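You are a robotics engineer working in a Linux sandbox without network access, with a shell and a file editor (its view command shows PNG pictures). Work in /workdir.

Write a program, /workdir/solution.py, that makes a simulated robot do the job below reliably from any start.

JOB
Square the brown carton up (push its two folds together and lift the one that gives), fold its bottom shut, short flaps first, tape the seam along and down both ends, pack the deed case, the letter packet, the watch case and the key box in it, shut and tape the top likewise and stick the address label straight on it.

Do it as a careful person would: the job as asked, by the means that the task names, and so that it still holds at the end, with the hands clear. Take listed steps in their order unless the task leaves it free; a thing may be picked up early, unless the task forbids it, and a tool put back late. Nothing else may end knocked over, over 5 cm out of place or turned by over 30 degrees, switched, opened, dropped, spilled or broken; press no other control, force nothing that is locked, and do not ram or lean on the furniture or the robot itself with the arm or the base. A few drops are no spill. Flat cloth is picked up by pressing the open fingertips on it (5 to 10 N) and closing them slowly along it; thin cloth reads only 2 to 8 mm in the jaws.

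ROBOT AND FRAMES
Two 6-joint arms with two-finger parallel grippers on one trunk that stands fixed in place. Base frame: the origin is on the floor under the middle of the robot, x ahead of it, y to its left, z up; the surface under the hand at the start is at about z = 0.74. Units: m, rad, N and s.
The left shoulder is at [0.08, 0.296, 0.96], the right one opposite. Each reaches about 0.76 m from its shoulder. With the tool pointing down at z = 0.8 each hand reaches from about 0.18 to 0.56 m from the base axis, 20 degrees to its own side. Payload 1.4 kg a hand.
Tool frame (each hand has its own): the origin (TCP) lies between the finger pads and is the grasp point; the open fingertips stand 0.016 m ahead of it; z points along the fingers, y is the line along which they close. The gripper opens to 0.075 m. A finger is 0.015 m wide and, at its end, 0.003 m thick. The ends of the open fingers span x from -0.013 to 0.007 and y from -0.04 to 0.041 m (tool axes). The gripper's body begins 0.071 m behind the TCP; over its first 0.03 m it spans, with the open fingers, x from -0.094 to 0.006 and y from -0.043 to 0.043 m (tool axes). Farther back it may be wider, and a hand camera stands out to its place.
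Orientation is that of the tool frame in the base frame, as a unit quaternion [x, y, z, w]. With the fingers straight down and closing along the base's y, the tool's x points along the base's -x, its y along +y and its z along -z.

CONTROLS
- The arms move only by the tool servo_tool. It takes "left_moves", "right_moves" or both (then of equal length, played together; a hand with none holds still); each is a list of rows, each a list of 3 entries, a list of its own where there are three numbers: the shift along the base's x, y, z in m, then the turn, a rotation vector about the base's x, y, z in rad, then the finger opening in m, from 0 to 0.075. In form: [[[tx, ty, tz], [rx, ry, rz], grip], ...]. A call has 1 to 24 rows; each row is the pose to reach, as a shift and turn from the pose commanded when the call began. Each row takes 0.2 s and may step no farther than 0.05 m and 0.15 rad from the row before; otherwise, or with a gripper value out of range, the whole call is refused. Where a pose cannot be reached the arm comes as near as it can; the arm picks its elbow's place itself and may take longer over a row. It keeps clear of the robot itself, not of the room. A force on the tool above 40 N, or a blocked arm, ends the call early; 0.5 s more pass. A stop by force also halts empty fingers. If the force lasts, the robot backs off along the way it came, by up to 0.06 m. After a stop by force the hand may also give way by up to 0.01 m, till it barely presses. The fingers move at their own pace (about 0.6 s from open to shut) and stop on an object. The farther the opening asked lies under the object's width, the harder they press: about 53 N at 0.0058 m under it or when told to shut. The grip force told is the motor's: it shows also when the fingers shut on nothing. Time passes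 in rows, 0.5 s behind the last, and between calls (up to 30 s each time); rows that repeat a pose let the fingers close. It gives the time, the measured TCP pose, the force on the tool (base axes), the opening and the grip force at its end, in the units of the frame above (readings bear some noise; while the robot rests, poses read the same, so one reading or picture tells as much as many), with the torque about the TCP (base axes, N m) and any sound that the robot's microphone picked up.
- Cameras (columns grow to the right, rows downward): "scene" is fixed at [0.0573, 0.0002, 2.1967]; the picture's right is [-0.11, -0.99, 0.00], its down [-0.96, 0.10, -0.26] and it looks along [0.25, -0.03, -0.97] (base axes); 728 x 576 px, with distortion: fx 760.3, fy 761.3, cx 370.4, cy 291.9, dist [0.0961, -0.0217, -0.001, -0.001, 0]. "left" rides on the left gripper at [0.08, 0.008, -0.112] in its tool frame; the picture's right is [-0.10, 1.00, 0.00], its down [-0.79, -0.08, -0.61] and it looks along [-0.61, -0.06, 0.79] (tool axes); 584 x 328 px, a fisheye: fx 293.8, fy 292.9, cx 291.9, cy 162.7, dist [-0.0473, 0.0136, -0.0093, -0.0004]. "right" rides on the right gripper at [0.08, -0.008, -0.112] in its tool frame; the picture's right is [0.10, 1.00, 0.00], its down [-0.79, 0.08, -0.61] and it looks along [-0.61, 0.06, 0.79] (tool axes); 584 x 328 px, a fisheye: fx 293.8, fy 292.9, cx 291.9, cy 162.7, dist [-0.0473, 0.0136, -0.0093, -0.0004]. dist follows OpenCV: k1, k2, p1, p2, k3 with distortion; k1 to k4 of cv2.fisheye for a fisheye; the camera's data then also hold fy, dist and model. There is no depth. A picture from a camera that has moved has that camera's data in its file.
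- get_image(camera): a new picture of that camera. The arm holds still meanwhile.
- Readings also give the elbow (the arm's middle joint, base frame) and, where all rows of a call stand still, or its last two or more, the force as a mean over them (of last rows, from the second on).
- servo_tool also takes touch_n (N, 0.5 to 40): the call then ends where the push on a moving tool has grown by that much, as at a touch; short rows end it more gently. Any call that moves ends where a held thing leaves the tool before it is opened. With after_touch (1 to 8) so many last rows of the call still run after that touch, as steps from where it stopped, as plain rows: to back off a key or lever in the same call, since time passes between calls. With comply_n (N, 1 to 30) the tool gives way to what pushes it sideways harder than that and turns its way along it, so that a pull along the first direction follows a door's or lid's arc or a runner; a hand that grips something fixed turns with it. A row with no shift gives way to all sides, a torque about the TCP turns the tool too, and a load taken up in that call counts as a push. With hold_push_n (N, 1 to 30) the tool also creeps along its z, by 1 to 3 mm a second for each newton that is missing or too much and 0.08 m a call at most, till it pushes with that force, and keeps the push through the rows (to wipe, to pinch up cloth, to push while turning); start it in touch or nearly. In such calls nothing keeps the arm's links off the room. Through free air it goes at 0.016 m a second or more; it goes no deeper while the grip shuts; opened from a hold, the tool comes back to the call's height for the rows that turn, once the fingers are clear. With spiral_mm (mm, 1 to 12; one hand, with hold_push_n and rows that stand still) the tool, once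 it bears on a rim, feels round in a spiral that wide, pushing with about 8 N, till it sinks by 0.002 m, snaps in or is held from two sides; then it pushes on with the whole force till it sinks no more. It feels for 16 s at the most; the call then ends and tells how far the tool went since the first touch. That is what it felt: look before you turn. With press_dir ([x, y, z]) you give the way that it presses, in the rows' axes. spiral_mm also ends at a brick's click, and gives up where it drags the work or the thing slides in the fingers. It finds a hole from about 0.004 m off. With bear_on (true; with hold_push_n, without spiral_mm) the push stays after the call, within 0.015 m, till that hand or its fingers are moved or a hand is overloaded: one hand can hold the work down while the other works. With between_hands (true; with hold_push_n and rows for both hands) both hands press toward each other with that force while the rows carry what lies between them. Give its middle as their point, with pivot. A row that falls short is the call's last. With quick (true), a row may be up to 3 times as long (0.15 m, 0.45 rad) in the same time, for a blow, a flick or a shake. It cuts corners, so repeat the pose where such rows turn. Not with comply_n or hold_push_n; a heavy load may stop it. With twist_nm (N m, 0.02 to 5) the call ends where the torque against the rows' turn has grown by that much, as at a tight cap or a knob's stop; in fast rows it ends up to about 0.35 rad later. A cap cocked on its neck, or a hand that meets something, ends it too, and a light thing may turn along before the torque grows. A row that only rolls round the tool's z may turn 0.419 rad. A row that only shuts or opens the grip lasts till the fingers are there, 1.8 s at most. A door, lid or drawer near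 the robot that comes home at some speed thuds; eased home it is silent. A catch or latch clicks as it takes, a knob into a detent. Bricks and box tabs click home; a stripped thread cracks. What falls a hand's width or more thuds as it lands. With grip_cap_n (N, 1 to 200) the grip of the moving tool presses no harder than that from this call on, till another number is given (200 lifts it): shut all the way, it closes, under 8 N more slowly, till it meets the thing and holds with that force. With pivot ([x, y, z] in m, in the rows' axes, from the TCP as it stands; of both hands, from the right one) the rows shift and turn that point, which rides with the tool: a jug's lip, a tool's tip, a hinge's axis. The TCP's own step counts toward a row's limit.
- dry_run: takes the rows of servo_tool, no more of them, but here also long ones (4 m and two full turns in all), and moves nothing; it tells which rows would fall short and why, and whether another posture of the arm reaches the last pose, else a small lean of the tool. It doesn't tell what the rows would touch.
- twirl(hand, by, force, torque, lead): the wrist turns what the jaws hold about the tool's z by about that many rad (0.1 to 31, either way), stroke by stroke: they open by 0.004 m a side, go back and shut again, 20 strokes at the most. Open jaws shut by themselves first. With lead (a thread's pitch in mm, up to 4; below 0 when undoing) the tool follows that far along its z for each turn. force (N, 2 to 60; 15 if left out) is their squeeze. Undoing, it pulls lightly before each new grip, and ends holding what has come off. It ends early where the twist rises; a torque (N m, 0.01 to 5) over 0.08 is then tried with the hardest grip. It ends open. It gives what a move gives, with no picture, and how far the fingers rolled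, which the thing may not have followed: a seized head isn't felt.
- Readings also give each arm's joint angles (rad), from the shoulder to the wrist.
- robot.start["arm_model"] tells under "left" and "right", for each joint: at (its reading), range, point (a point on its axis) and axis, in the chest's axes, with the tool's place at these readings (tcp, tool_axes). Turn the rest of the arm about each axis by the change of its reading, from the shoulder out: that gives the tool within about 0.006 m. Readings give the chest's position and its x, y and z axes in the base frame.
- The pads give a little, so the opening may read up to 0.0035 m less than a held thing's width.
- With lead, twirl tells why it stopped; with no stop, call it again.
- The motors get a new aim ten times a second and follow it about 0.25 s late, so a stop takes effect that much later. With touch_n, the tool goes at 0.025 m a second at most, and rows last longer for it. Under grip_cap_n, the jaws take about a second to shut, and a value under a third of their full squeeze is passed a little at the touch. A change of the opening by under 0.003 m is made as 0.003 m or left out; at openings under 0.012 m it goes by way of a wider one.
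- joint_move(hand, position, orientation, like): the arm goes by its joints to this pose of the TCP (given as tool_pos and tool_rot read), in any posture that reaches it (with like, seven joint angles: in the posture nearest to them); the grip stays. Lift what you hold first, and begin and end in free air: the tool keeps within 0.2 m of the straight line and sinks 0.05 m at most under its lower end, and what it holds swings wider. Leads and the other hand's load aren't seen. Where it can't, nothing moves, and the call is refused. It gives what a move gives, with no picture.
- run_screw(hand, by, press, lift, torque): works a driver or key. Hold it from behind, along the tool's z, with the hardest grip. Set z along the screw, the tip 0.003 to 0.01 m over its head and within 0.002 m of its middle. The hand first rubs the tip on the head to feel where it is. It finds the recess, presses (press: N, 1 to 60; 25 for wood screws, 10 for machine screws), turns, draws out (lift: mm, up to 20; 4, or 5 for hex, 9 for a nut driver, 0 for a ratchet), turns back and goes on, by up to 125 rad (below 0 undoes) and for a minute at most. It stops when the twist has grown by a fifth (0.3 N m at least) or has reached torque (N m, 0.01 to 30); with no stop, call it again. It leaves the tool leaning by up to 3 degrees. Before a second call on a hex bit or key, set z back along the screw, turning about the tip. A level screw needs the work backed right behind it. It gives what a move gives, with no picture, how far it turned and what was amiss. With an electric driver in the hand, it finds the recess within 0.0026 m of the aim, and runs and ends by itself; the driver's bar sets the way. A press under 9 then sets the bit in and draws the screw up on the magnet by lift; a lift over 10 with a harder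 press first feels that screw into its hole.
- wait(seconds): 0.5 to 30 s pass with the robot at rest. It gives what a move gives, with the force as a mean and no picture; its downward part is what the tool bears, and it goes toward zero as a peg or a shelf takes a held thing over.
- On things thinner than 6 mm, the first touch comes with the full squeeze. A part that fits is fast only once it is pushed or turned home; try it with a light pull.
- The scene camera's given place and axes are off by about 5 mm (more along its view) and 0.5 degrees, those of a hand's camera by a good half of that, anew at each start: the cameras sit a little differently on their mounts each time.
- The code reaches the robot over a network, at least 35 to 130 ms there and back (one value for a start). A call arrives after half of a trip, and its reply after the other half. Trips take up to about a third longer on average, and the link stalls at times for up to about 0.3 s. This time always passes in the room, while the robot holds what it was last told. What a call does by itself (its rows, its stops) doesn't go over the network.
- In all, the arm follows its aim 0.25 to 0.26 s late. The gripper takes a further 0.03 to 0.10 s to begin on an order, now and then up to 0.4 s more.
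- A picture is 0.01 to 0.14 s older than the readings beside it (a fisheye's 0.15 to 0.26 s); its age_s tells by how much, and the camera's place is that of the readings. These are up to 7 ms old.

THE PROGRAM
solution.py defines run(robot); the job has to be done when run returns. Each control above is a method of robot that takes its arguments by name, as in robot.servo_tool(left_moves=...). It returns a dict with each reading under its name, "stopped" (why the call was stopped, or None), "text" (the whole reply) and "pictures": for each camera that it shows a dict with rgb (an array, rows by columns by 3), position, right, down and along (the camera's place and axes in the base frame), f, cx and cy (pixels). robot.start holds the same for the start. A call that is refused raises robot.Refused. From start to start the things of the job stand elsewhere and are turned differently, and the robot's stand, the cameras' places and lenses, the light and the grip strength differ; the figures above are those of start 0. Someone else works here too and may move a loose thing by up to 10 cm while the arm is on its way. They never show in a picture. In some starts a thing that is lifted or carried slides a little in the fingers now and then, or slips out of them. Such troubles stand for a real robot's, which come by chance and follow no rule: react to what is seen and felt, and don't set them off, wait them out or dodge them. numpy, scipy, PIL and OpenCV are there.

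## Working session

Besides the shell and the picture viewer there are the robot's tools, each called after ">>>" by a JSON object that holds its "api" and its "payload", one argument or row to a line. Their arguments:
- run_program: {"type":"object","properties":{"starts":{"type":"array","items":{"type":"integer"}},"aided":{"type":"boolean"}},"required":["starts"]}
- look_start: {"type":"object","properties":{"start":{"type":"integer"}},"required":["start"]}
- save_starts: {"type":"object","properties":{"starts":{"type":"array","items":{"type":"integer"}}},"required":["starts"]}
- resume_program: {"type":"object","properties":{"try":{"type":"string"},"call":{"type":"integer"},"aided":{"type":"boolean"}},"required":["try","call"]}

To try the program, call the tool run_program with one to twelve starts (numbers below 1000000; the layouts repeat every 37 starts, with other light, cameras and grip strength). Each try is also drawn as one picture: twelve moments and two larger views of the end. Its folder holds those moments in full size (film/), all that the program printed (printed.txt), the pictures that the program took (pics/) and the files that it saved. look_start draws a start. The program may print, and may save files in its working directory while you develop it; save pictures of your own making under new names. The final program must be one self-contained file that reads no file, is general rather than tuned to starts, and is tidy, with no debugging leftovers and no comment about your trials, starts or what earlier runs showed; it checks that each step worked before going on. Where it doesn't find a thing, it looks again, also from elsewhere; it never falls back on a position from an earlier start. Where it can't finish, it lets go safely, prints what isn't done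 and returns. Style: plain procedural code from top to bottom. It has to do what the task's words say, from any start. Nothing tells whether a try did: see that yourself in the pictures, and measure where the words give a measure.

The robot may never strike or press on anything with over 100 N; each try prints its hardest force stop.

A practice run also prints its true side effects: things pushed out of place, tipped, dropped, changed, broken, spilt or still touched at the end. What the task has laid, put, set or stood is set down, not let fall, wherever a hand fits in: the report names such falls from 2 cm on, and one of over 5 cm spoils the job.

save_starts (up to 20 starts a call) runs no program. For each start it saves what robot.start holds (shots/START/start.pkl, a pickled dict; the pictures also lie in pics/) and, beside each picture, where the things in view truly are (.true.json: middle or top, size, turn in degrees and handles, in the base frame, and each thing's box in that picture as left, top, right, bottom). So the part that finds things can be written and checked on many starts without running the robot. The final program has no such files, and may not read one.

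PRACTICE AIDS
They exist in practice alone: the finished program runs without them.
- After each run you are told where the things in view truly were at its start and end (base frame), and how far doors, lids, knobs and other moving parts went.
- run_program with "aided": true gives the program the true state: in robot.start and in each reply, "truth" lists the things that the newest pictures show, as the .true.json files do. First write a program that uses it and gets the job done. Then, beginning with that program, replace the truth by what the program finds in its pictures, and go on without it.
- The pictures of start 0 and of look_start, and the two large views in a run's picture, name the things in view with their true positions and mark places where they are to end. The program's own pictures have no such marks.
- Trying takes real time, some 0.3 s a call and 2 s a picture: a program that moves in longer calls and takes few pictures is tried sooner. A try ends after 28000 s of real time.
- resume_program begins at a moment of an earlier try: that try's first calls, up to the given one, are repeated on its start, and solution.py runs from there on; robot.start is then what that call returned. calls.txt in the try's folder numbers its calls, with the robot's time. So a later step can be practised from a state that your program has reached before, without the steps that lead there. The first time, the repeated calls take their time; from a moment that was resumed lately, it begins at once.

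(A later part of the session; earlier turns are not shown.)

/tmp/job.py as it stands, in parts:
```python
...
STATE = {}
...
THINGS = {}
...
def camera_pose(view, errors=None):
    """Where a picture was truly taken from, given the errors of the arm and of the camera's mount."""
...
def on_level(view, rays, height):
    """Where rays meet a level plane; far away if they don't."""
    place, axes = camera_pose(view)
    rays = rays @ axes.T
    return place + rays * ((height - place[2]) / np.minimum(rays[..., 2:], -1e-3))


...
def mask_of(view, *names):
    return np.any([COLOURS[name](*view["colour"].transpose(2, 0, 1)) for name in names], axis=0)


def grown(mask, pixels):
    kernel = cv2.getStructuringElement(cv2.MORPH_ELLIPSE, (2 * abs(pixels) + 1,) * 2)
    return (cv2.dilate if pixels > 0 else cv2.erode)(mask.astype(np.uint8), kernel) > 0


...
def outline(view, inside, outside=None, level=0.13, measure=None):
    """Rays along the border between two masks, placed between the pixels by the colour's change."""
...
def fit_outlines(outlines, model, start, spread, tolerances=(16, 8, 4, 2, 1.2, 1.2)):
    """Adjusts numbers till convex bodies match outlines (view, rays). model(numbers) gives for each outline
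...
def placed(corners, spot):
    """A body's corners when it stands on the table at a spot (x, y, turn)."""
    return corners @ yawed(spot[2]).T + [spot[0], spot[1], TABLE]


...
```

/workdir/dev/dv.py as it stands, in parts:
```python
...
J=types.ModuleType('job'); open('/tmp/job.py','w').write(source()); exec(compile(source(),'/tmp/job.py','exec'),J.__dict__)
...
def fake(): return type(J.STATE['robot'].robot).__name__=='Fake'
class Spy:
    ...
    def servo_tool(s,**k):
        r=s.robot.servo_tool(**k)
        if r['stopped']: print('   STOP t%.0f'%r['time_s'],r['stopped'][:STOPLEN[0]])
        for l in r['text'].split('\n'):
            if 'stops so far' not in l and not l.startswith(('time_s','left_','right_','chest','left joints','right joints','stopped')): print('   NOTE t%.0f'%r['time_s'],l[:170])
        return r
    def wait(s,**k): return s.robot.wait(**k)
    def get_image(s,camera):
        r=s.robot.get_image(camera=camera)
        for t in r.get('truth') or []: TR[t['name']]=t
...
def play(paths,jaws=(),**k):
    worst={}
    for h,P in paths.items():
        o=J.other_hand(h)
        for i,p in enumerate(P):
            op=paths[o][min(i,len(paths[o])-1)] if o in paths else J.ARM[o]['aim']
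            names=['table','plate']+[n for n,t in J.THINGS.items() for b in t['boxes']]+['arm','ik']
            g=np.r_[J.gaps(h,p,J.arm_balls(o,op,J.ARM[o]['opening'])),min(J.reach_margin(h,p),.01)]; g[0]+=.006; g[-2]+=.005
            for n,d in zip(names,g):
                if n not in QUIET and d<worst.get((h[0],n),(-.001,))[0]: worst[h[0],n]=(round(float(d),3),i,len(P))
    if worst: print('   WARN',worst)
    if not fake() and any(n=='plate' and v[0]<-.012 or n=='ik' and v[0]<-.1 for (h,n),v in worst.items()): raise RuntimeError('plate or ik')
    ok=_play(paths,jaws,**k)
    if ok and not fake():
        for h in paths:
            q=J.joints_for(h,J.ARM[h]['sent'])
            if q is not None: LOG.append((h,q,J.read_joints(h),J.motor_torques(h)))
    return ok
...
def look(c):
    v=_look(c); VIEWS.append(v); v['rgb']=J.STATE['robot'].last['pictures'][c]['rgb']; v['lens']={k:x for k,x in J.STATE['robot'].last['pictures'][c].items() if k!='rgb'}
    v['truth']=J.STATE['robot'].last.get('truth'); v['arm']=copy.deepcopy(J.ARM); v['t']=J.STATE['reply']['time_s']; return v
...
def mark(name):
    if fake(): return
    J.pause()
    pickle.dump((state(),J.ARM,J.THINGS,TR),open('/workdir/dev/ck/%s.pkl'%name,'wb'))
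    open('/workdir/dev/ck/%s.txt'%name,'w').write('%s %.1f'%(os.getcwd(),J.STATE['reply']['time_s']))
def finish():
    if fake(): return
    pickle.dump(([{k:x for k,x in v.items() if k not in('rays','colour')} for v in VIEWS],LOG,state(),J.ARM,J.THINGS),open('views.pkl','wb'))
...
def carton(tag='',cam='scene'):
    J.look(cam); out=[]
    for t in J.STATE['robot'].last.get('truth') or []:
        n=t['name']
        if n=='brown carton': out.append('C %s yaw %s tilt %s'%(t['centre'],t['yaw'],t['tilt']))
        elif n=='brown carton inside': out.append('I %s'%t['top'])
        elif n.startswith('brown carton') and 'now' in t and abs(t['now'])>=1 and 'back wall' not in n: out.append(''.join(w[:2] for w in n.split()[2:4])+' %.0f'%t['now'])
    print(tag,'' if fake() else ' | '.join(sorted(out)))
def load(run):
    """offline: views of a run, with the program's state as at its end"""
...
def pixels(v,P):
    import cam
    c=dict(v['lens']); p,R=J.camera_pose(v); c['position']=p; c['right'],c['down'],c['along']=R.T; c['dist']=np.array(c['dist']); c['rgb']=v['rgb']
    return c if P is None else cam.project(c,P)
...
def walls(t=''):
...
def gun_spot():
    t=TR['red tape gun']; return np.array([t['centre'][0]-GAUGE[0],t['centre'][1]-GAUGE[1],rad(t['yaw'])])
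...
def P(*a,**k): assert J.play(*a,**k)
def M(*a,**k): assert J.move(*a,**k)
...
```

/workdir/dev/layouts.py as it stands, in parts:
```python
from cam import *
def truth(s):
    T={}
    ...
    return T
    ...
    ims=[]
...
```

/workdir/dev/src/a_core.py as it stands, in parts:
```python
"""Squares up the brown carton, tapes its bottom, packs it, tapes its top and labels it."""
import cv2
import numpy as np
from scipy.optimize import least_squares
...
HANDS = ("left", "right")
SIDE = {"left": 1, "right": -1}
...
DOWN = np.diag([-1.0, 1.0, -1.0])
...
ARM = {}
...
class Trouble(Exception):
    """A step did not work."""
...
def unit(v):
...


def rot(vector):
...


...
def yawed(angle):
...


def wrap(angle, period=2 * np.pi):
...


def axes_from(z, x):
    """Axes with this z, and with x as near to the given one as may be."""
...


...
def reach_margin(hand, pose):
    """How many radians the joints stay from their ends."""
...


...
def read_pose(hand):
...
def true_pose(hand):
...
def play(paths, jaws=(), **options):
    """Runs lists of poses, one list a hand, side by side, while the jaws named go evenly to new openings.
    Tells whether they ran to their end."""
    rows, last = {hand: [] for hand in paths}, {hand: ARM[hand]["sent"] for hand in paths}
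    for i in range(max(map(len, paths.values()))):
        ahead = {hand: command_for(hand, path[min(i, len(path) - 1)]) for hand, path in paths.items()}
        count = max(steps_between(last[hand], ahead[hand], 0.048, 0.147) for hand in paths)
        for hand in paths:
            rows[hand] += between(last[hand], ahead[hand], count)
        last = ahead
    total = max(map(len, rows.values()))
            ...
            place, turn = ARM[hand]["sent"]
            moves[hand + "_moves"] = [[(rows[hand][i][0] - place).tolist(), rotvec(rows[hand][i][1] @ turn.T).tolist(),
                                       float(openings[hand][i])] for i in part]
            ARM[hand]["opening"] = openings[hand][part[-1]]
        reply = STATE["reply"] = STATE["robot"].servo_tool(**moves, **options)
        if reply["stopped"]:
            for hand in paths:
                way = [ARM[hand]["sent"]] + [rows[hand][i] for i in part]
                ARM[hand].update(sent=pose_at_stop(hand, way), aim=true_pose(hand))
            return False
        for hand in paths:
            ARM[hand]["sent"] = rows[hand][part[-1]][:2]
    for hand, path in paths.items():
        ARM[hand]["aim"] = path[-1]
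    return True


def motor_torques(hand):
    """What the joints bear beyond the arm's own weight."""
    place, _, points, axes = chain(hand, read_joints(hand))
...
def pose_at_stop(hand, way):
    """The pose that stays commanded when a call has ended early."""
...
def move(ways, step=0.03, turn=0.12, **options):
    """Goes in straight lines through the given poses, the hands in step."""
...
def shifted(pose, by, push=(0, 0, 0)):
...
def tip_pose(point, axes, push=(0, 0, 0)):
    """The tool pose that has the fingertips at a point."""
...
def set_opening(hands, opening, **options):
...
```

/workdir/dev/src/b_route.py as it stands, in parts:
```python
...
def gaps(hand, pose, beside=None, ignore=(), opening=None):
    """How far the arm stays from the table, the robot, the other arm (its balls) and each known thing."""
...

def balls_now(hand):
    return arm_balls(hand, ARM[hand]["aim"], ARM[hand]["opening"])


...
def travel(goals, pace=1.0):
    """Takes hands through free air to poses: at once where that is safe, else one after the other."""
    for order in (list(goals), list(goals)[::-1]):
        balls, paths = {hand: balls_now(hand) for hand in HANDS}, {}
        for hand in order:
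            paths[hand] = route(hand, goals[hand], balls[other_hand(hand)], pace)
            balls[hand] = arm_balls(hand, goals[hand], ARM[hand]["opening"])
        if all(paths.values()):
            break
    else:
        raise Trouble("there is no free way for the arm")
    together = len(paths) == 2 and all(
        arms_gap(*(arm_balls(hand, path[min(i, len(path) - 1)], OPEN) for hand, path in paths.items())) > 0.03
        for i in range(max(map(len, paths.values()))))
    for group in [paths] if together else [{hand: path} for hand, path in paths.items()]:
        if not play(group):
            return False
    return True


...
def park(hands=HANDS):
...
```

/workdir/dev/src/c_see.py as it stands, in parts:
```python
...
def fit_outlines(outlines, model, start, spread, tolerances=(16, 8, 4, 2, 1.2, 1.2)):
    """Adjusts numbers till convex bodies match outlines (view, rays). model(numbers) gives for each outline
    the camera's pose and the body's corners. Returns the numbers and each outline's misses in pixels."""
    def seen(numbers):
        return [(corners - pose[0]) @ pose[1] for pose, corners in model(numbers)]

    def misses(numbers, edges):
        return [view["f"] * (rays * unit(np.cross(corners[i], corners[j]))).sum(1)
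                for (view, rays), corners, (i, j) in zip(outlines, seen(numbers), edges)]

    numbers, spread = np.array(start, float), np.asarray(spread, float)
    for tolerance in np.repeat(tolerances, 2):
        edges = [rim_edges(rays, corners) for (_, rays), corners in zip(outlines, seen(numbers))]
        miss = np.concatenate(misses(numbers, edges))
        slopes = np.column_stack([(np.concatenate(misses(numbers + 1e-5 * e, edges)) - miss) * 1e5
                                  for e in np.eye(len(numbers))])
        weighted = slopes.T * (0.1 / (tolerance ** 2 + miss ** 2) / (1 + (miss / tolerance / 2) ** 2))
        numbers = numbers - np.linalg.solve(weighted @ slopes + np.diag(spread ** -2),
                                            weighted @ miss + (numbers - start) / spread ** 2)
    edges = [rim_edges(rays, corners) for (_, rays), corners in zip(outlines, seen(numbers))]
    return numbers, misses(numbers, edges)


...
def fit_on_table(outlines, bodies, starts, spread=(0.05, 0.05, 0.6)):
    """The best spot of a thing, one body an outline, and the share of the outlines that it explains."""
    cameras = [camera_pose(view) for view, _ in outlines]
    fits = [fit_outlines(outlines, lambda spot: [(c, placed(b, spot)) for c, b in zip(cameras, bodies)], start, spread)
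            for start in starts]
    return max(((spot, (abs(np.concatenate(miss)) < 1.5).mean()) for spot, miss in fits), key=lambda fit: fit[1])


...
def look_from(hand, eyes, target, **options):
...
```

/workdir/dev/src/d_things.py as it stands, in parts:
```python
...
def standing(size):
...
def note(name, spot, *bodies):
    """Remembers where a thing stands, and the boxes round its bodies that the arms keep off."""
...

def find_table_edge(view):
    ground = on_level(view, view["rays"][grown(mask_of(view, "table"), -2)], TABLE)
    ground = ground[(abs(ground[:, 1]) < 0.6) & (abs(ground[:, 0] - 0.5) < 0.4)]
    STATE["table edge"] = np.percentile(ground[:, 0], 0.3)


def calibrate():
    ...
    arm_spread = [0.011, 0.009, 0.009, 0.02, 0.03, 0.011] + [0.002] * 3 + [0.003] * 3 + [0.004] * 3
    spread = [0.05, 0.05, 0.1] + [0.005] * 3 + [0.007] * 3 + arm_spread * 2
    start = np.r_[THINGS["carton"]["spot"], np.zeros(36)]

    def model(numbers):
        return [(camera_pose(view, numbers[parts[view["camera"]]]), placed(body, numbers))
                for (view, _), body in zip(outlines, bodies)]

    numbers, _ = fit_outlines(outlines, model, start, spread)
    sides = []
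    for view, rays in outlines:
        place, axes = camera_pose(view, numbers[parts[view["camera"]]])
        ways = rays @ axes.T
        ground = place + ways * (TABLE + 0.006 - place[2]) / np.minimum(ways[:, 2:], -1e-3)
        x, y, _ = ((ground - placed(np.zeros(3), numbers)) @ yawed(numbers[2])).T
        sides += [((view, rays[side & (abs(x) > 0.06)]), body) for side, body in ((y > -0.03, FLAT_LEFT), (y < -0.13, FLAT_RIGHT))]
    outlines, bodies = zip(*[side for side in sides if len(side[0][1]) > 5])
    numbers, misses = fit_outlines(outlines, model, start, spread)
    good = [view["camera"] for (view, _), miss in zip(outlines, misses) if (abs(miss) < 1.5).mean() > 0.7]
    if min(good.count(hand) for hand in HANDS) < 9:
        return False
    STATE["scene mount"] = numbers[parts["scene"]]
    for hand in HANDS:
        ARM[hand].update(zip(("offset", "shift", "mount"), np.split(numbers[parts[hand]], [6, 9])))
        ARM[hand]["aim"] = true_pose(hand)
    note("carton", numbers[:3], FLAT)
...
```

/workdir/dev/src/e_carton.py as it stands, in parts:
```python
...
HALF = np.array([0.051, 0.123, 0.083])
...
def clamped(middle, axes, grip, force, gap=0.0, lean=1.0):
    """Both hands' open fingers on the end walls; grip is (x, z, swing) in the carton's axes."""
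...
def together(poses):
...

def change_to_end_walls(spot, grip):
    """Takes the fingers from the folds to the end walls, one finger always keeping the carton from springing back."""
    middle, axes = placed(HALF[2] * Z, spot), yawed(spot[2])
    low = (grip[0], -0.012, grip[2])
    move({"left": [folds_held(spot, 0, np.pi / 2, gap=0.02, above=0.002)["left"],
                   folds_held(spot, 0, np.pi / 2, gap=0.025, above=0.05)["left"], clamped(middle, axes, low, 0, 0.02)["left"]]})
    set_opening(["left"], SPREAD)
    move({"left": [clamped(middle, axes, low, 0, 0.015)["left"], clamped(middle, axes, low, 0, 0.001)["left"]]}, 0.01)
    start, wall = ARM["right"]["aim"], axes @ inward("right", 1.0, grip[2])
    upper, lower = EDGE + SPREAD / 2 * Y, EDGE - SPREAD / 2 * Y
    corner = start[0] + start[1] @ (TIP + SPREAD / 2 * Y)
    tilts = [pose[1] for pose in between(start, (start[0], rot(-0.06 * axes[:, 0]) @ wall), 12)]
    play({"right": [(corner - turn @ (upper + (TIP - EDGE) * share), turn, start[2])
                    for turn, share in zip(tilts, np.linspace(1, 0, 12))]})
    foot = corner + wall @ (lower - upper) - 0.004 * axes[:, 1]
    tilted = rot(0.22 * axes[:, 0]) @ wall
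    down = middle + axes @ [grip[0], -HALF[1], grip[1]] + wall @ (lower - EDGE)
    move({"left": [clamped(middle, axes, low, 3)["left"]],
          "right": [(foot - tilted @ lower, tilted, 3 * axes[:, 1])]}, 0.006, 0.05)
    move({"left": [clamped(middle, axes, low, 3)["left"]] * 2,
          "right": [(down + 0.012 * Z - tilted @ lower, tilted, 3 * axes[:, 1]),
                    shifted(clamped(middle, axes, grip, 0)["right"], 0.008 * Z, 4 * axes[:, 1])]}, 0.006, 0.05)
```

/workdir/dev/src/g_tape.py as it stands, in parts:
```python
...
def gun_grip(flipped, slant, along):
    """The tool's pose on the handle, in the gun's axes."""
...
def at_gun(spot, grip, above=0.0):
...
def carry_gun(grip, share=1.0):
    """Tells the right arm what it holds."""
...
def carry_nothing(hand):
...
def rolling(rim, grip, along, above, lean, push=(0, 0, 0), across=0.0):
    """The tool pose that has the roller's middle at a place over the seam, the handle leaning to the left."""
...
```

View /workdir/v/a.png

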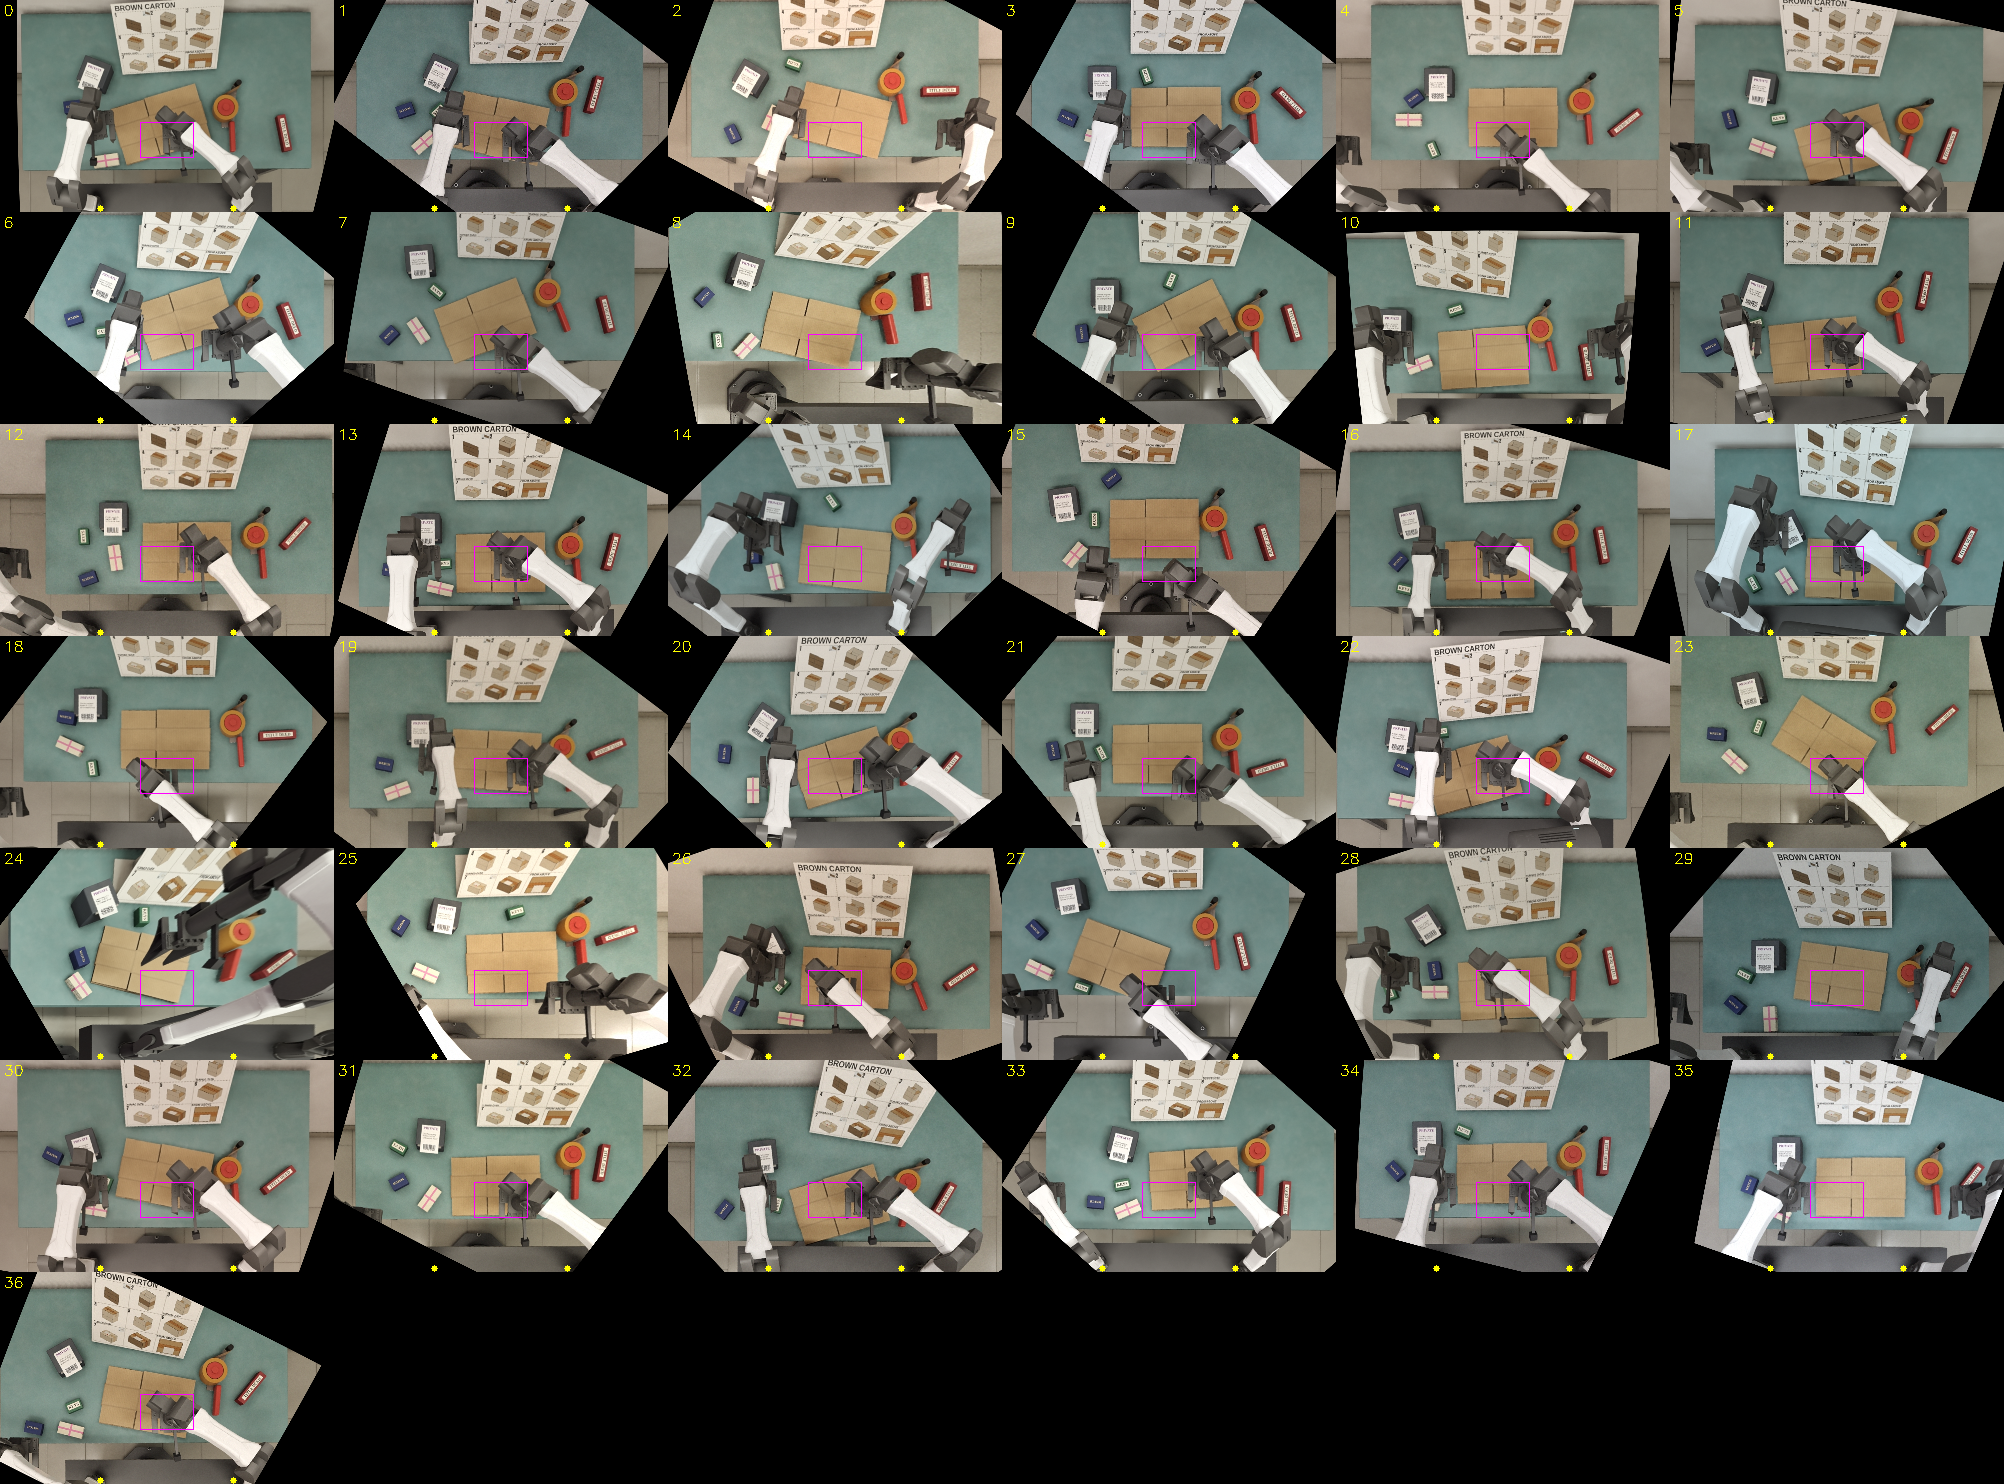

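```bash
cd /workdir; python - <<'E'
import re
p='dev/src/d_things.py'; s=open(p).read()
s=s.replace('''def find_table_edge(view):''','''def tube(height, angle=np.pi / 2):
    """The corners of the upright carton whose end walls stand at an angle to its long walls."""
    return standing([0.166, 0.246, height]) @ [[np.sin(angle), -np.cos(angle), 0], Y, Z]


def near(view, rays, point, radius):
    """Which rays pass within a radius of a point."""
    place, axes = camera_pose(view)
    way = (point - place) @ axes
    return (np.linalg.norm(np.cross(rays, way), axis=-1) < radius) & (rays @ way > 0)


def find_carton(body, cameras=("scene",), views=(), angles=()):
    """Fits the squared carton to new pictures and notes it. With angles, body is a function of the
    walls' angle, and the one that fits is returned."""
    spot, shape = THINGS["carton"]["spot"], body if angles else lambda angle: body
    middle = placed(shape(np.pi / 2).mean(0), spot)
    outlines, starts = [], [spot]
    for view in [*views, *map(look, cameras)]:
        card = grown(grown(mask_of(view, "card"), -2), 2) & near(view, view["rays"], middle, 0.29)
        rays = outline(view, card, level=0.2)
        if len(rays) > 30:
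            outlines.append((view, rays))
            if view["camera"] == "scene":
                starts.append(spot + (np.median(on_level(view, view["rays"][card], middle[2]), axis=0) - middle))
    if not outlines:
        return None
    poses = [camera_pose(view) for view, _ in outlines]
    fits = [fit_outlines(outlines, lambda n: [(pose, placed(shape(n[3]), n)) for pose in poses], [*start, angle],
                         [0.02, 0.02, 0.2, 0.2]) for start in starts for angle in angles or [np.pi / 2]]
    numbers, share = max(((n, (abs(np.concatenate(miss)) < 2).mean()) for n, miss in fits), key=lambda fit: round(fit[1], 1))
    if share < 0.5:
        return None
    note("carton", numbers[:3], shape(numbers[3]))
    STATE["fit"] = share, [len(rays) for _, rays in outlines]
    return numbers[3]


def find_table_edge(view):''')
open(p,'w').write(s)
E
cat > /tmp/t.py <<'E'
import sys,time; sys.path.insert(0,'/workdir/dev')
from dv import *
for run,h,idx in (('066',.1836,None),('059',.1836,None),('056',.1836,slice(-4,None)),('046',.262,None)):
    V,_=load(run)
    for v in (V[idx] if idx else V):
        T={t['name']:t for t in v['truth']}
        if 'brown carton inside' not in T: print('no truth',v['camera']); continue
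        c=np.array(T['brown carton']['centre']) if 'brown carton' in T else None
        b=T.get('brown carton back wall'); 
        tr=np.r_[((c+b['centre'])/2)[:2] if b and c is not None else T['brown carton inside']['top'][:2],rad(T['brown carton inside']['yaw']+90)]
        J.note('carton',tr+[.02,-.02,.1],J.tube(h)); t=time.time()
        a=J.find_carton((lambda a:J.tube(h,a)) if h>.2 else J.tube(h),(),[v],(1.15,) if h>.2 else ())
        print(run,v['camera'],tr,(J.THINGS['carton']['spot']-tr)*[1000,1000,57.3],a and round(deg(a),1),b and 180-b['now'],J.STATE.get('fit'),round(time.time()-t,2))
E
python /tmp/t.py
```

```text
066 scene [ 0.423 -0.03  -0.035] [-5.106 -3.433  0.137] 90.0 90.3 (np.float64(0.935374149659864), [294]) 0.12
066 left [ 0.423 -0.03  -0.035] [ 8.529 -3.374  7.985] 90.0 90.3 (np.float64(1.0), [117]) 0.04
no truth scene
059 scene [ 0.419 -0.03  -0.035] [-3.244 -0.582 -0.297] 90.0 90.4 (np.float64(0.9959432048681541), [493]) 0.08
059 scene [ 0.419 -0.03  -0.035] [-2.565 -2.772  0.318] 90.0 90.4 (np.float64(0.9968253968253968), [315]) 0.06
059 scene [ 0.421 -0.03  -0.035] [-3.92  -1.955 -0.13 ] 90.0 90.4 (np.float64(0.9925558312655087), [403]) 0.07
059 scene [ 0.42  -0.03  -0.035] [-3.589 -1.887 -0.326] 90.0 90.4 (np.float64(0.9976470588235294), [425]) 0.07
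059 scene [ 0.42  -0.03  -0.035] [-3.514 -1.951 -0.162] 90.0 90.4 (np.float64(0.9659863945578231), [441]) 0.07
059 scene [ 0.432 -0.03  -0.035] [-5.241 -2.102  0.097] 90.0 90.4 (np.float64(0.6536082474226804), [485]) 0.08
059 scene [ 0.432 -0.03  -0.035] [-5.225 -1.921  0.173] 90.0 90.4 (np.float64(0.6624472573839663), [474]) 0.07
059 scene [ 0.418 -0.029 -0.035] [-2.132 -2.876 -0.952] 90.0 90.4 (np.float64(0.9292035398230089), [452]) 0.07
059 scene [ 0.418 -0.029 -0.035] [-2.066 -2.932 -0.939] 90.0 90.4 (np.float64(0.9242761692650334), [449]) 0.07
056 scene [ 0.414 -0.005 -0.105] [-4.715 -1.011 -0.213] 90.0 90.5 (np.float64(0.9789156626506024), [332]) 0.08
056 scene [ 0.413 -0.005 -0.105] [-4.277 -0.92   0.012] 90.0 90.5 (np.float64(0.9705882352941176), [408]) 0.07
056 left [ 0.413 -0.005 -0.105] [ 20.   -20.     5.73] None 90.5 (np.float64(0.9705882352941176), [408]) 0.02
056 right [ 0.413 -0.005 -0.105] [-1.045  3.669 -1.549] 90.0 90.5 (np.float64(1.0), [104]) 0.03
046 scene [ 0.402 -0.008  0.105] [-5.342 -1.927 -0.059] 64.2 63.8 (np.float64(0.7093596059113301), [406]) 0.08
046 scene [ 0.403 -0.008  0.332] [-4.543 -1.993 -0.341] 59.4 57.099999999999994 (np.float64(0.7540983606557377), [366]) 0.08
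046 scene [ 0.399 -0.007  0.925] [-5.756 -1.441  0.077] 44.3 43.30000000000001 (np.float64(0.6262626262626263), [297]) 0.07
046 scene [ 0.399 -0.008  1.274] [-10.133  -1.334   0.551] 29.5 27.900000000000006 (np.float64(0.9635761589403974), [302]) 0.08
046 scene [ 0.401 -0.006  1.396] [ 20.   -20.     5.73] None 13.900000000000006 (np.float64(0.9635761589403974), [302]) 0.07
046 scene [0.393 0.009 1.466] [-11.004  -3.755   0.539] 30.8 29.900000000000006 (np.float64(0.9921671018276762), [383]) 0.08
046 scene [0.393 0.009 1.466] [-10.954  -3.713   0.558] 30.8 29.900000000000006 (np.float64(0.9921465968586387), [382]) 0.08
```

```bash
cd /workdir; cat runs/*/printed.txt | grep -E "NOTE|STOP" | sed -E 's/t[0-9]+ //; s/[-0-9.]+/#/g' | cut -c1-190 | sort | uniq -c | sort -rn | head -30; sed -n 1,3p runs/066_start19/calls.txt | cut -c1-200
```

```text
     15    NOTE heard: rip
      6    STOP stopped in row # (left hand): the force on the tool passed its limit at # N (the readings are from after the 
      6    NOTE ['stops so far: #, the hardest at # N']
      5    STOP stopped in row # (right hand): the force on the tool passed its limit at # N (the readings are from after the
      5    STOP stopped in row # (right hand): the force on the tool passed its limit at # N (the readings are from after th
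      5    STOP stopped in row # (right hand): the force on the tool changed by as much as was asked; the commanded pose now lies on the row's line, as far along as t
      5    NOTE heard: snap
      5    NOTE ['left hand out of reach, approached as far as the arm can: row # (row #: joint # at its end (# is at the shoulder); short by # m and # rad)']
      4    NOTE right hand out of reach, approached as far as the arm can: row # (row #: the arm would meet the other arm; short by # m and # rad)
      4    NOTE left hand out of reach, approached as far as the arm can: row # (row #: the arm would meet the other arm; short by # m and # rad)
      3    STOP stopped in row # (left hand): the force on the tool passed its limit at # N (the readings are from 
      3    STOP stopped in row # (left hand): the force on the tool changed by as much as was asked; the commanded pose now lies on the row's line, as far along as th
      3    NOTE heard: rip, rip
      2    STOP stopped in row # (right hand): the force on the tool passed its limit at # N (the readings are from after the stop); the commanded pose is now the me
      2    NOTE the right forearm leant on something, up to # N
      2    NOTE heard: rip, rip, rip
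      2    NOTE ['right hand out of reach, approached as far as the arm can: row # (row #: the arm would meet the other arm; short by # m and # rad)']
      2    NOTE ["left hand out of reach, approached as far as the arm can: row # (row #: the arm would meet the robot's body; short by # m and # rad)", 'stops so far: #, the hardest at # N']
      1    STOP stopped in row # (right hand): the held thing left the tool; the commanded pose is now the measured one
      1    STOP stopped in row # (left hand): the force on the tool passed its limit at # N (the readings are from after the stop); the commanded pose is now the measured one
      1    STOP stopped in row # (left hand): the force on the tool passed its limit at # N (the readings are from after the stop); the commanded pose is now the mea
      1    STOP stopped in row # (left hand): the force on the tool passed its limit at # N (the readings are from after the stop) (hand on the robot's body); the co
      1    NOTE heard: snap, rip
      1    NOTE ["left hand out of reach, approached as far as the arm can: row # (row #: the arm would meet the robot's body; short by # m and # rad)"]
1 4.2 s servo_tool
2 4.3 s get_image
3 7.5 s servo_tool
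```

```bash
cd /workdir; grep -l "held thing left" runs/*/printed.txt; grep -h -B3 -A2 "held thing left" runs/*/printed.txt | cut -c1-200; grep -h "out of reach" runs/*/printed.txt | cut -c1-220 | head -8; grep -l joint_move runs/*/solution.py
```

```text
runs/016_start35/printed.txt
   STOP stopped in row 1 (right hand): the force on the tool passed its limit at 40 N (the readings are from after the stop); the commanded pose is now the me
gun [0.424, -0.106, 0.782] -56.0 0 [[0.357, -0.039, 0.782]]
grasp2 r t26 p [ 0.3852 -0.072   0.7794] err [3.3 2.1 2.4] rot [ 0.2 -0.1  0.1] F [ 0.  -0.3  4.2] w 0.022
   STOP stopped in row 5 (right hand): the held thing left the tool; the commanded pose is now the measured one
gun [0.42, -0.103, 0.782] -56.0 0 [[0.354, -0.035, 0.782]]
upright r t35 p [ 0.4618 -0.2283  1.0101] err [-1.3  1.3 -1.9] rot [-0.4  0.1  0.2] F [0.1 1.1 0.3] w 0.0
   NOTE ['right hand out of reach, approached as far as the arm can: row 11 (row 11: the arm would meet the other arm; short by 0.004 m and 0.175 rad)']
   NOTE ["left hand out of reach, approached as far as the arm can: row 11 (row 11: the arm would meet the robot's body; short by 0.009 m and 0.14 rad)"]
   NOTE ["left hand out of reach, approached as far as the arm can: row 1 (row 1: the arm would meet the robot's body; short by 0.032 m and 0.0 rad)", 'stops so far: 1, the hardest at 60 N']
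   NOTE ["left hand out of reach, approached as far as the arm can: row 1 (row 1: the arm would meet the robot's body; short by 0.01 m and 0.0 rad)", 'stops so far: 1, the hardest at 60 N']
   NOTE ['left hand out of reach, approached as far as the arm can: row 11 (row 11: joint 6 at its end (1 is at the shoulder); short by 0.016 m and 0.157 rad)']
   NOTE ['left hand out of reach, approached as far as the arm can: row 1 (row 1: joint 6 at its end (1 is at the shoulder); short by 0.033 m and 0.035 rad)']
   NOTE ['left hand out of reach, approached as far as the arm can: row 1 (row 1: joint 6 at its end (1 is at the shoulder); short by 0.03 m and 0.035 rad)']
   NOTE ['left hand out of reach, approached as far as the arm can: row 1 (row 1: joint 6 at its end (1 is at the shoulder); short by 0.03 m and 0.035 rad)']
```

```bash
cd /workdir; python - <<'E'
p='dev/src/a_core.py'; s=open(p).read()
s=s.replace('''    Tells whether they ran to their end."""''','''    Tells whether they ran to their end or were ended by a touch."""''')
s=s.replace('''                ARM[hand].update(sent=pose_at_stop(hand, way), aim=true_pose(hand))
            return False
        for hand in paths:
            ARM[hand]["sent"] = rows[hand][part[-1]][:2]
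''','''                ARM[hand].update(sent=pose_at_stop(hand, way), aim=true_pose(hand))
            if "row's line" in reply["stopped"]:
                return False
            raise Trouble(reply["stopped"])
        short = [hand for hand in paths if re.search(r"%s hand out of reach.*\\b%d\\b[ :]" % (hand, len(part)), reply["text"])]
        for hand in paths:
            ARM[hand]["sent"] = read_pose(hand) if hand in short else rows[hand][part[-1]][:2]
            ARM[hand]["aim"] = true_pose(hand)
        if short:
            raise Trouble("the %s arm fell short" % short[0])
''')
s=s.replace('import cv2\n','import re\n\nimport cv2\n',1)
open(p,'w').write(s)

p='dev/src/b_route.py'; s=open(p).read()
s=s.replace('''        if not play(group):
            return False
    return True
''','''        play(group)
''')
s=s.replace('''def balls_now(hand):''','''def room(hand, poses, opening, ignore=("carton",)):
    """How freely the arm takes some poses: the least of its gaps and of its joints' margins."""
    least = min(0.12 * reach_margin(hand, pose) for pose in poses)
    if least < 0.005:
        return least - 0.1
    for pose in poses:
        found = gaps(hand, pose, None, ignore, opening)
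        least = min(least, found[1:].min(), 3 * found[0] + 0.025)
    return least


def balls_now(hand):''')
open(p,'w').write(s)

p='dev/src/e_carton.py'; s=open(p).read()
s=s[:s.index('def change_to_end_walls')]
s+='''def tipping(start, end, heights, grip):
    """The carton's poses in a quarter turn away from the robot about its length, from one spot to another.
    The heights are those of its middle before and after."""
    def at(share, angle, above, lean):
        spot = start + (end - start) * share
        middle = placed((heights[0] * np.cos(angle) + heights[1] * np.sin(angle) + above) * Z, spot)
        return clamped(middle, yawed(spot[2]) @ rot([0, angle, 0]), grip, 12, lean=lean)

    return ([at(0, 0, 0, 1.0), at(0, 0, 0.025, 1.0)]
            + [at(share, share * np.pi / 2, 0.02, 1.33) for share in np.linspace(0, 1, 8)] + [at(1, np.pi / 2, 0, 1.33)])


def apart(both, gap, above=0.0, force=0.0):
    """Clamping poses, eased to a force and drawn back from the walls."""
    return {hand: shifted(pose, above * Z - gap * unit(pose[2]), force * unit(pose[2])) for hand, pose in both.items()}


def tip_over(poses):
    """Clamps the carton, which the fingers touch already, turns it and lets go."""
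    move(together([apart(poses[0], 0, force=force) for force in (1.5, 4, 8, 12)]), 0.006)
    move(together(poses[1:-1]), 0.012, 0.08)
    move(together(poses[-1:]), 0.004)
    move(together([apart(poses[-1], 0, force=force) for force in (6, 2)] + [apart(poses[-1], 0.03)]), 0.008)


def turning(hand, start, end, height, stance):
    """A hand's poses as its shut fingers, with the other hand's on the opposite wall, turn the upright carton."""
    quarters = round((start[2] + end[2]) / np.pi)
    s, (lean, tilt, roll) = SIDE[hand], stance
    tool = rot([-s * lean, 0, 0]) @ rot([0, -tilt, 0]) @ DOWN @ yawed(s * roll)
    poses = []
    for spot in np.linspace(start, end, 5) - [0, 0, quarters * np.pi / 2]:
        axes = yawed(spot[2])
        poses.append(tip_pose(placed(np.array([0, s * (HALF[1 + quarters % 2] + 0.003), height]), spot), axes @ tool, axes @ Y * -6 * s))
    return poses


def turn_to(goal, height):
    """Slides and turns the shut carton to a spot, stroke by stroke."""
    for _ in range(7):
        start = THINGS["carton"]["spot"]
        rest = goal[2] - start[2]
        if abs(rest) < 0.1 and np.linalg.norm(goal[:2] - start[:2]) < 0.02:
            return
        way = np.sign(rest)
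        end = np.r_[goal[:2], start[2] + way * min(abs(rest), 1.1 - wrap(way * start[2] + 0.25, np.pi / 2))]
        stances = list(itertools.product((0.55, 0.8), (0.1, 0.4, 0.7, 0.95), (-0.6, 0, 0.6)))
        paths = {hand: max((turning(hand, start, end, height - 0.035, stance) for stance in stances),
                           key=lambda poses: room(hand, poses, 0)) for hand in HANDS}
        first, last = ({hand: paths[hand][i] for hand in HANDS} for i in (0, -1))
        set_opening(HANDS, 0)
        travel(apart(first, 0.03, 0.05))
        move(together([apart(first, 0.02)]))
        move(together([apart(first, 0), apart(first, 0, force=3), first]), 0.006)
        move(paths, 0.01, 0.07)
        move(together([apart(last, 0), apart(last, 0.02), apart(last, 0.05, 0.05)]), 0.015)
        locate_carton(tube(height))
    raise Trouble("the carton did not turn")
'''
open(p,'w').write(s)
s=open('dev/src/a_core.py').read().replace('import re\n','import itertools\nimport re\n'); open('dev/src/a_core.py','w').write(s)

p='dev/src/c_see.py'; s=open(p).read()
s=s.replace('''        numbers = numbers - np.linalg.solve(weighted @ slopes + np.diag(spread ** -2),
                                            weighted @ miss + (numbers - start) / spread ** 2)
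''','''        doubt = np.linalg.inv(weighted @ slopes + np.diag(spread ** -2))
        numbers = numbers - doubt @ (weighted @ miss + (numbers - start) / spread ** 2)
''').replace("    return numbers, misses(numbers, edges)\n","    return numbers, misses(numbers, edges), np.sqrt(doubt.diagonal())\n")
s=s.replace("Returns the numbers and each outline's misses in pixels.","Returns the numbers, each outline's misses in pixels\n    and how unsure each number is.").replace("for spot, miss in fits)","for spot, miss, _ in fits)")
open(p,'w').write(s)
p='dev/src/d_things.py'; s=open(p).read()
s=s.replace("numbers, _ = fit_outlines(outlines, model, start, spread)","numbers = fit_outlines(outlines, model, start, spread)[0]").replace("numbers, misses = fit_out","numbers, misses, _ = fit_out")
s=s.replace('''    numbers, share = max(((n, (abs(np.concatenate(miss)) < 2).mean()) for n, miss in fits), key=lambda fit: round(fit[1], 1))
    if share < 0.5:
''','''    shares = [(abs(np.concatenate(fit[1])) < 2).mean() for fit in fits]
    numbers, _, doubt = fits[np.round(shares, 1).argmax()]
    STATE["fit"] = max(shares), doubt, [len(rays) for _, rays in outlines]
    if max(shares) < 0.5 or (doubt[:3] > [0.003, 0.003, 0.03]).any():
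''').replace('''    STATE["fit"] = share, [len(rays) for _, rays in outlines]
''','')
s=s.replace('''def find_table_edge(view):''','''def locate_carton(body, angles=(), free=HANDS):
    """Finds the squared carton; if need be with the free hands out of the way, or through their cameras."""
    found = find_carton(body, angles=angles)
    if found is None:
        park(free)
        found = find_carton(body, angles=angles)
    if found is None:
        middle = placed(0.08 * Z, THINGS["carton"]["spot"])
        views = [look_from(hand, [(x, 0.3 * SIDE[hand], 1.1) for x in (0.3, 0.25, 0.35)], middle) for hand in free]
        found = find_carton(body, views=[view for view in views if view], angles=angles)
    if found is None:
        raise Trouble("the carton is not to be seen as it should stand")
    return found


def top_of(height):
    """The middle and the axes of the upright carton at a height."""
    spot = THINGS["carton"]["spot"]
    return placed(height * Z, spot), yawed(wrap(spot[2], np.pi))


def find_table_edge(view):''')
open(p,'w').write(s)

p='dev/src/g_tape.py'; s=open(p).read()
s+='''

def astride_seam(top, along, push, above=0.0):
    """The left fingertips on either side of the seam."""
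    return tip_pose(top[0] + top[1] @ [0, along, above + 0.002], top[1] @ axes_from(-Z * 0.54 - Y * 0.84, Y), top[1] @ push)


def strip_poses(top, grip):
    """The gun's poses for a strip: up the right end wall, over the edge, to the seam's middle and to its end."""
    places = [(-0.165, -0.045, 0, 0 * Y), (-0.135, -0.052, 0, 0 * Y), (-0.135, -0.052, 0, 3 * Y), (-0.135, -0.052, 0, 5.5 * Y),
              (-0.135, -0.012, 0, 5.5 * Y), (-0.135, -0.006, 0, 2.5 * Y), (-0.137, 0.004, 0, 0 * Y), (-0.135, 0.024, 0.1, 0 * Z),
              (-0.115, 0.024, 0.1, 0 * Z), (-0.115, 0.012, 0.1, -2 * Z), (-0.115, 0.012, 0.1, -8 * Z),
              (0.03, 0.012, 0.1, -8 * Z), (0.118, 0.012, 0.1, -8 * Z), (0.112, 0.03, 0.1, 0 * Z), (0.0, 0.06, 0, 0 * Z)]
    return [rolling(top, grip, *place) for place in places]


def lay_strip(top, grip):
    """Lays a strip up the right end wall and along the seam, the left hand holding the flaps down till the tape does."""
    poses = strip_poses(top, grip)
    travel({"right": poses[0]})
    move({"right": poses[1:12], "left": [astride_seam(top, 0.1, -18 * Z - pose[2] @ top[1] * Y) for pose in poses[1:12]]}, 0.006)
    move({"left": [astride_seam(top, 0.1, 0 * Z, 0.015), astride_seam(top, 0.25, 0 * Z, 0.05)]}, 0.015)
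    move({"right": poses[12:13]}, 0.006)
    move({"right": poses[13:]}, 0.015)
'''
open(p,'w').write(s)
p='dev/dv.py'; s=open(p).read()
s+='''
_loc=J.find_carton
def find_carton(*a,**k):
    if fake(): return np.pi/2
    r=_loc(*a,**k); T={t['name']:t for t in J.STATE['robot'].last.get('truth') or []}; i=T.get('brown carton inside'); f=J.STATE.get('fit')
    print('  carton t%.0f'%J.STATE['reply']['time_s'],r and round(deg(r)),J.THINGS['carton']['spot'],f and '%.2f'%f[0],f and f[1]*1000,'true',i and (i['top'],i['yaw']),
      *['%s%s %.0f'%(h[0],e[0],T['brown carton %s %s flap'%(h,e)]['now']) for e in('bottom','top') for h in('left','right','front','back') if abs(T.get('brown carton %s %s flap'%(h,e),{'now':0})['now'])>=1])
    return r
J.find_carton=find_carton
def pick_gun(g,s=None):
    J.carry_nothing(R); s=J.STATE['gun spot'] if s is None else s; J.ARM[R]['opening']=.06; J.THINGS.pop('gun',None)
    J.travel({R:J.at_gun(s,g,.1)}); M({R:[J.at_gun(s,g)]},.02); J.set_opening([R],0); J.carry_gun(g); M({R:[J.at_gun(s,g,.15)]},.02); J.STATE['gun spot']=s
def drop_gun(g):
    s=J.STATE['gun spot']; J.travel({R:J.at_gun(s,g,.1)}); M({R:[J.at_gun(s,g,.01)]},.02); M({R:[J.at_gun(s,g,0)]},.004); J.carry_nothing(R); P({R:[J.ARM[R]['aim']]}); J.set_opening([R],.06); M({R:[J.at_gun(s,g,.12)]})
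    J.note('gun',s,J.standing([.11,.11,.06])+[.033,.007,0],J.standing([.13,.022,.045])+[-.088,-.017,0],J.standing([.07,.05,.06])+[.12,-.037,0])
'''
s=s.replace("if 'stops so far' not in l and","if 'heard: rip' in l: print('rip',end=' '); continue\n            if 'stops so far' not in l and")
s=s.replace("    def wait(s,**k): return s.robot.wait(**k)\n","    def wait(s,**k): return s.robot.wait(**k)\n    def joint_move(s,**k): return s.robot.joint_move(**k)\n")
open(p,'w').write(s)
E
cat > solution.py <<'E'
import sys; sys.path.insert(0,'/workdir/dev')
from dv import *
def run(robot):
    start(robot,'staged19')
    try:
        H=.1836; g=J.gun_grip(1,.2,-.038)
        J.locate_carton(J.tube(H),free=[R]); top=J.top_of(H)
        M({L:[J.astride_seam(top,.1,-13*Z)]},.008); J.locate_carton(J.tube(H),free=[R]); top=J.top_of(H)
        pick_gun(g,gun_spot()); J.lay_strip(top,g); drop_gun(g); J.locate_carton(J.tube(H)); mark('strip19')
        if fake():
            def loc(b,**k): J.note('carton',END.pop(0),b)
            END=[[.41,-.02,.85],[.41,-.02,2.42],[.41,-.02,3.14]]; J.locate_carton=loc
        J.turn_to(np.array([.41,-.02,np.pi]),H); J.look(L); mark('turned19')
    except (J.Trouble,AssertionError) as e: print(e); walls('end')
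    finally: finish()
E
python dev/fake.py 19
```

```text
   WARN {('l', 'ik'): (-0.191, 12, 13)}
   WARN {('l', 'ik'): (-0.191, 0, 1)}
   WARN {('r', 'ik'): (-1.0, 5, 7)}
a place is out of the right arm's reach
time 79.6
```

```bash
cd /workdir; python - <<'E'
p='dev/dv.py'; s=open(p).read()
s=s.replace("    if worst: print('   WARN',worst)","    if worst: print('   WARN',worst,where())")
s+='''
def where():
    import traceback
    return ' '.join('%s:%d'%(f.name,f.lineno) for f in traceback.extract_stack() if f.filename.endswith(('job.py','solution.py')) and f.name not in('move','play'))
'''
open(p,'w').write(s)
p='dev/src/g_tape.py'; s=open(p).read()
s=s.replace('''    move({"left": [astride_seam(top, 0.1, 0 * Z, 0.015), astride_seam(top, 0.25, 0 * Z, 0.05)]}, 0.015)
''','''    move({"left": [astride_seam(top, 0.1, 0 * Z, 0.015), astride_seam(top, 0.15, 0 * Z, 0.04)]}, 0.015)
    park(["left"])
''')
open(p,'w').write(s)
E
python dev/fake.py 19
```

```text
   WARN {('r', 'ik'): (-1.0, 5, 7)} run:13 turn_to:865
a place is out of the right arm's reach
time 81.59999999999998
```

```bash
cd /workdir; python - <<'E'
p='dev/src/e_carton.py'; s=open(p).read()
a=s.index('def turning('); 
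s=s[:a]+'''def turning(hand, start, end, height, stance):
    """A hand's poses as its shut fingers, with the other hand's on the opposite wall, turn the upright carton."""
    quarters = round((start[2] + end[2]) / np.pi)
    s, (lean, tilt, roll) = SIDE[hand], stance
    tool = rot([-s * lean, 0, 0]) @ rot([0, -tilt, 0]) @ DOWN @ yawed(s * roll)

    def at(share, force, gap=0.0, above=0.0):
        spot = start + (end - start) * share - [0, 0, quarters * np.pi / 2]
        point = placed(np.array([0, s * (HALF[1 + quarters % 2] + 0.003 + gap), height + above]), spot)
        return tip_pose(point, yawed(spot[2]) @ tool, yawed(spot[2]) @ Y * -s * force)

    return ([at(0, 0, 0.03, 0.04), at(0, 0, 0.015), at(0, 0), at(0, 3)] + [at(share, 6) for share in np.linspace(0, 1, 7)]
            + [at(1, 0), at(1, 0, 0.015), at(1, 0, 0.03, 0.04)])


def turn_to(goal, height):
    """Slides and turns the shut carton to a spot, stroke by stroke."""
    for _ in range(7):
        start = THINGS["carton"]["spot"]
        rest = goal[2] - start[2]
        if abs(rest) < 0.1 and np.linalg.norm(goal[:2] - start[:2]) < 0.02:
            return
        way = np.sign(rest)
        end = np.r_[goal[:2], start[2] + way * min(abs(rest), 1.1 - wrap(way * start[2] + 0.25, np.pi / 2))]
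        stances = list(itertools.product((0.55, 0.8), (0.1, 0.4, 0.7, 0.95), (-0.6, 0, 0.6)))
        paths = {hand: max((turning(hand, start, end, height - 0.035, stance) for stance in stances),
                           key=lambda poses: room(hand, poses[::4] + poses[-1:], 0)) for hand in HANDS}
        set_opening(HANDS, 0)
        travel({hand: paths[hand][0] for hand in HANDS})
        move(paths, 0.01, 0.07)
        locate_carton(tube(height))
    raise Trouble("the carton did not turn")
'''
open(p,'w').write(s)
E
python dev/fake.py 19
```

```text
time 100.19999999999999
```

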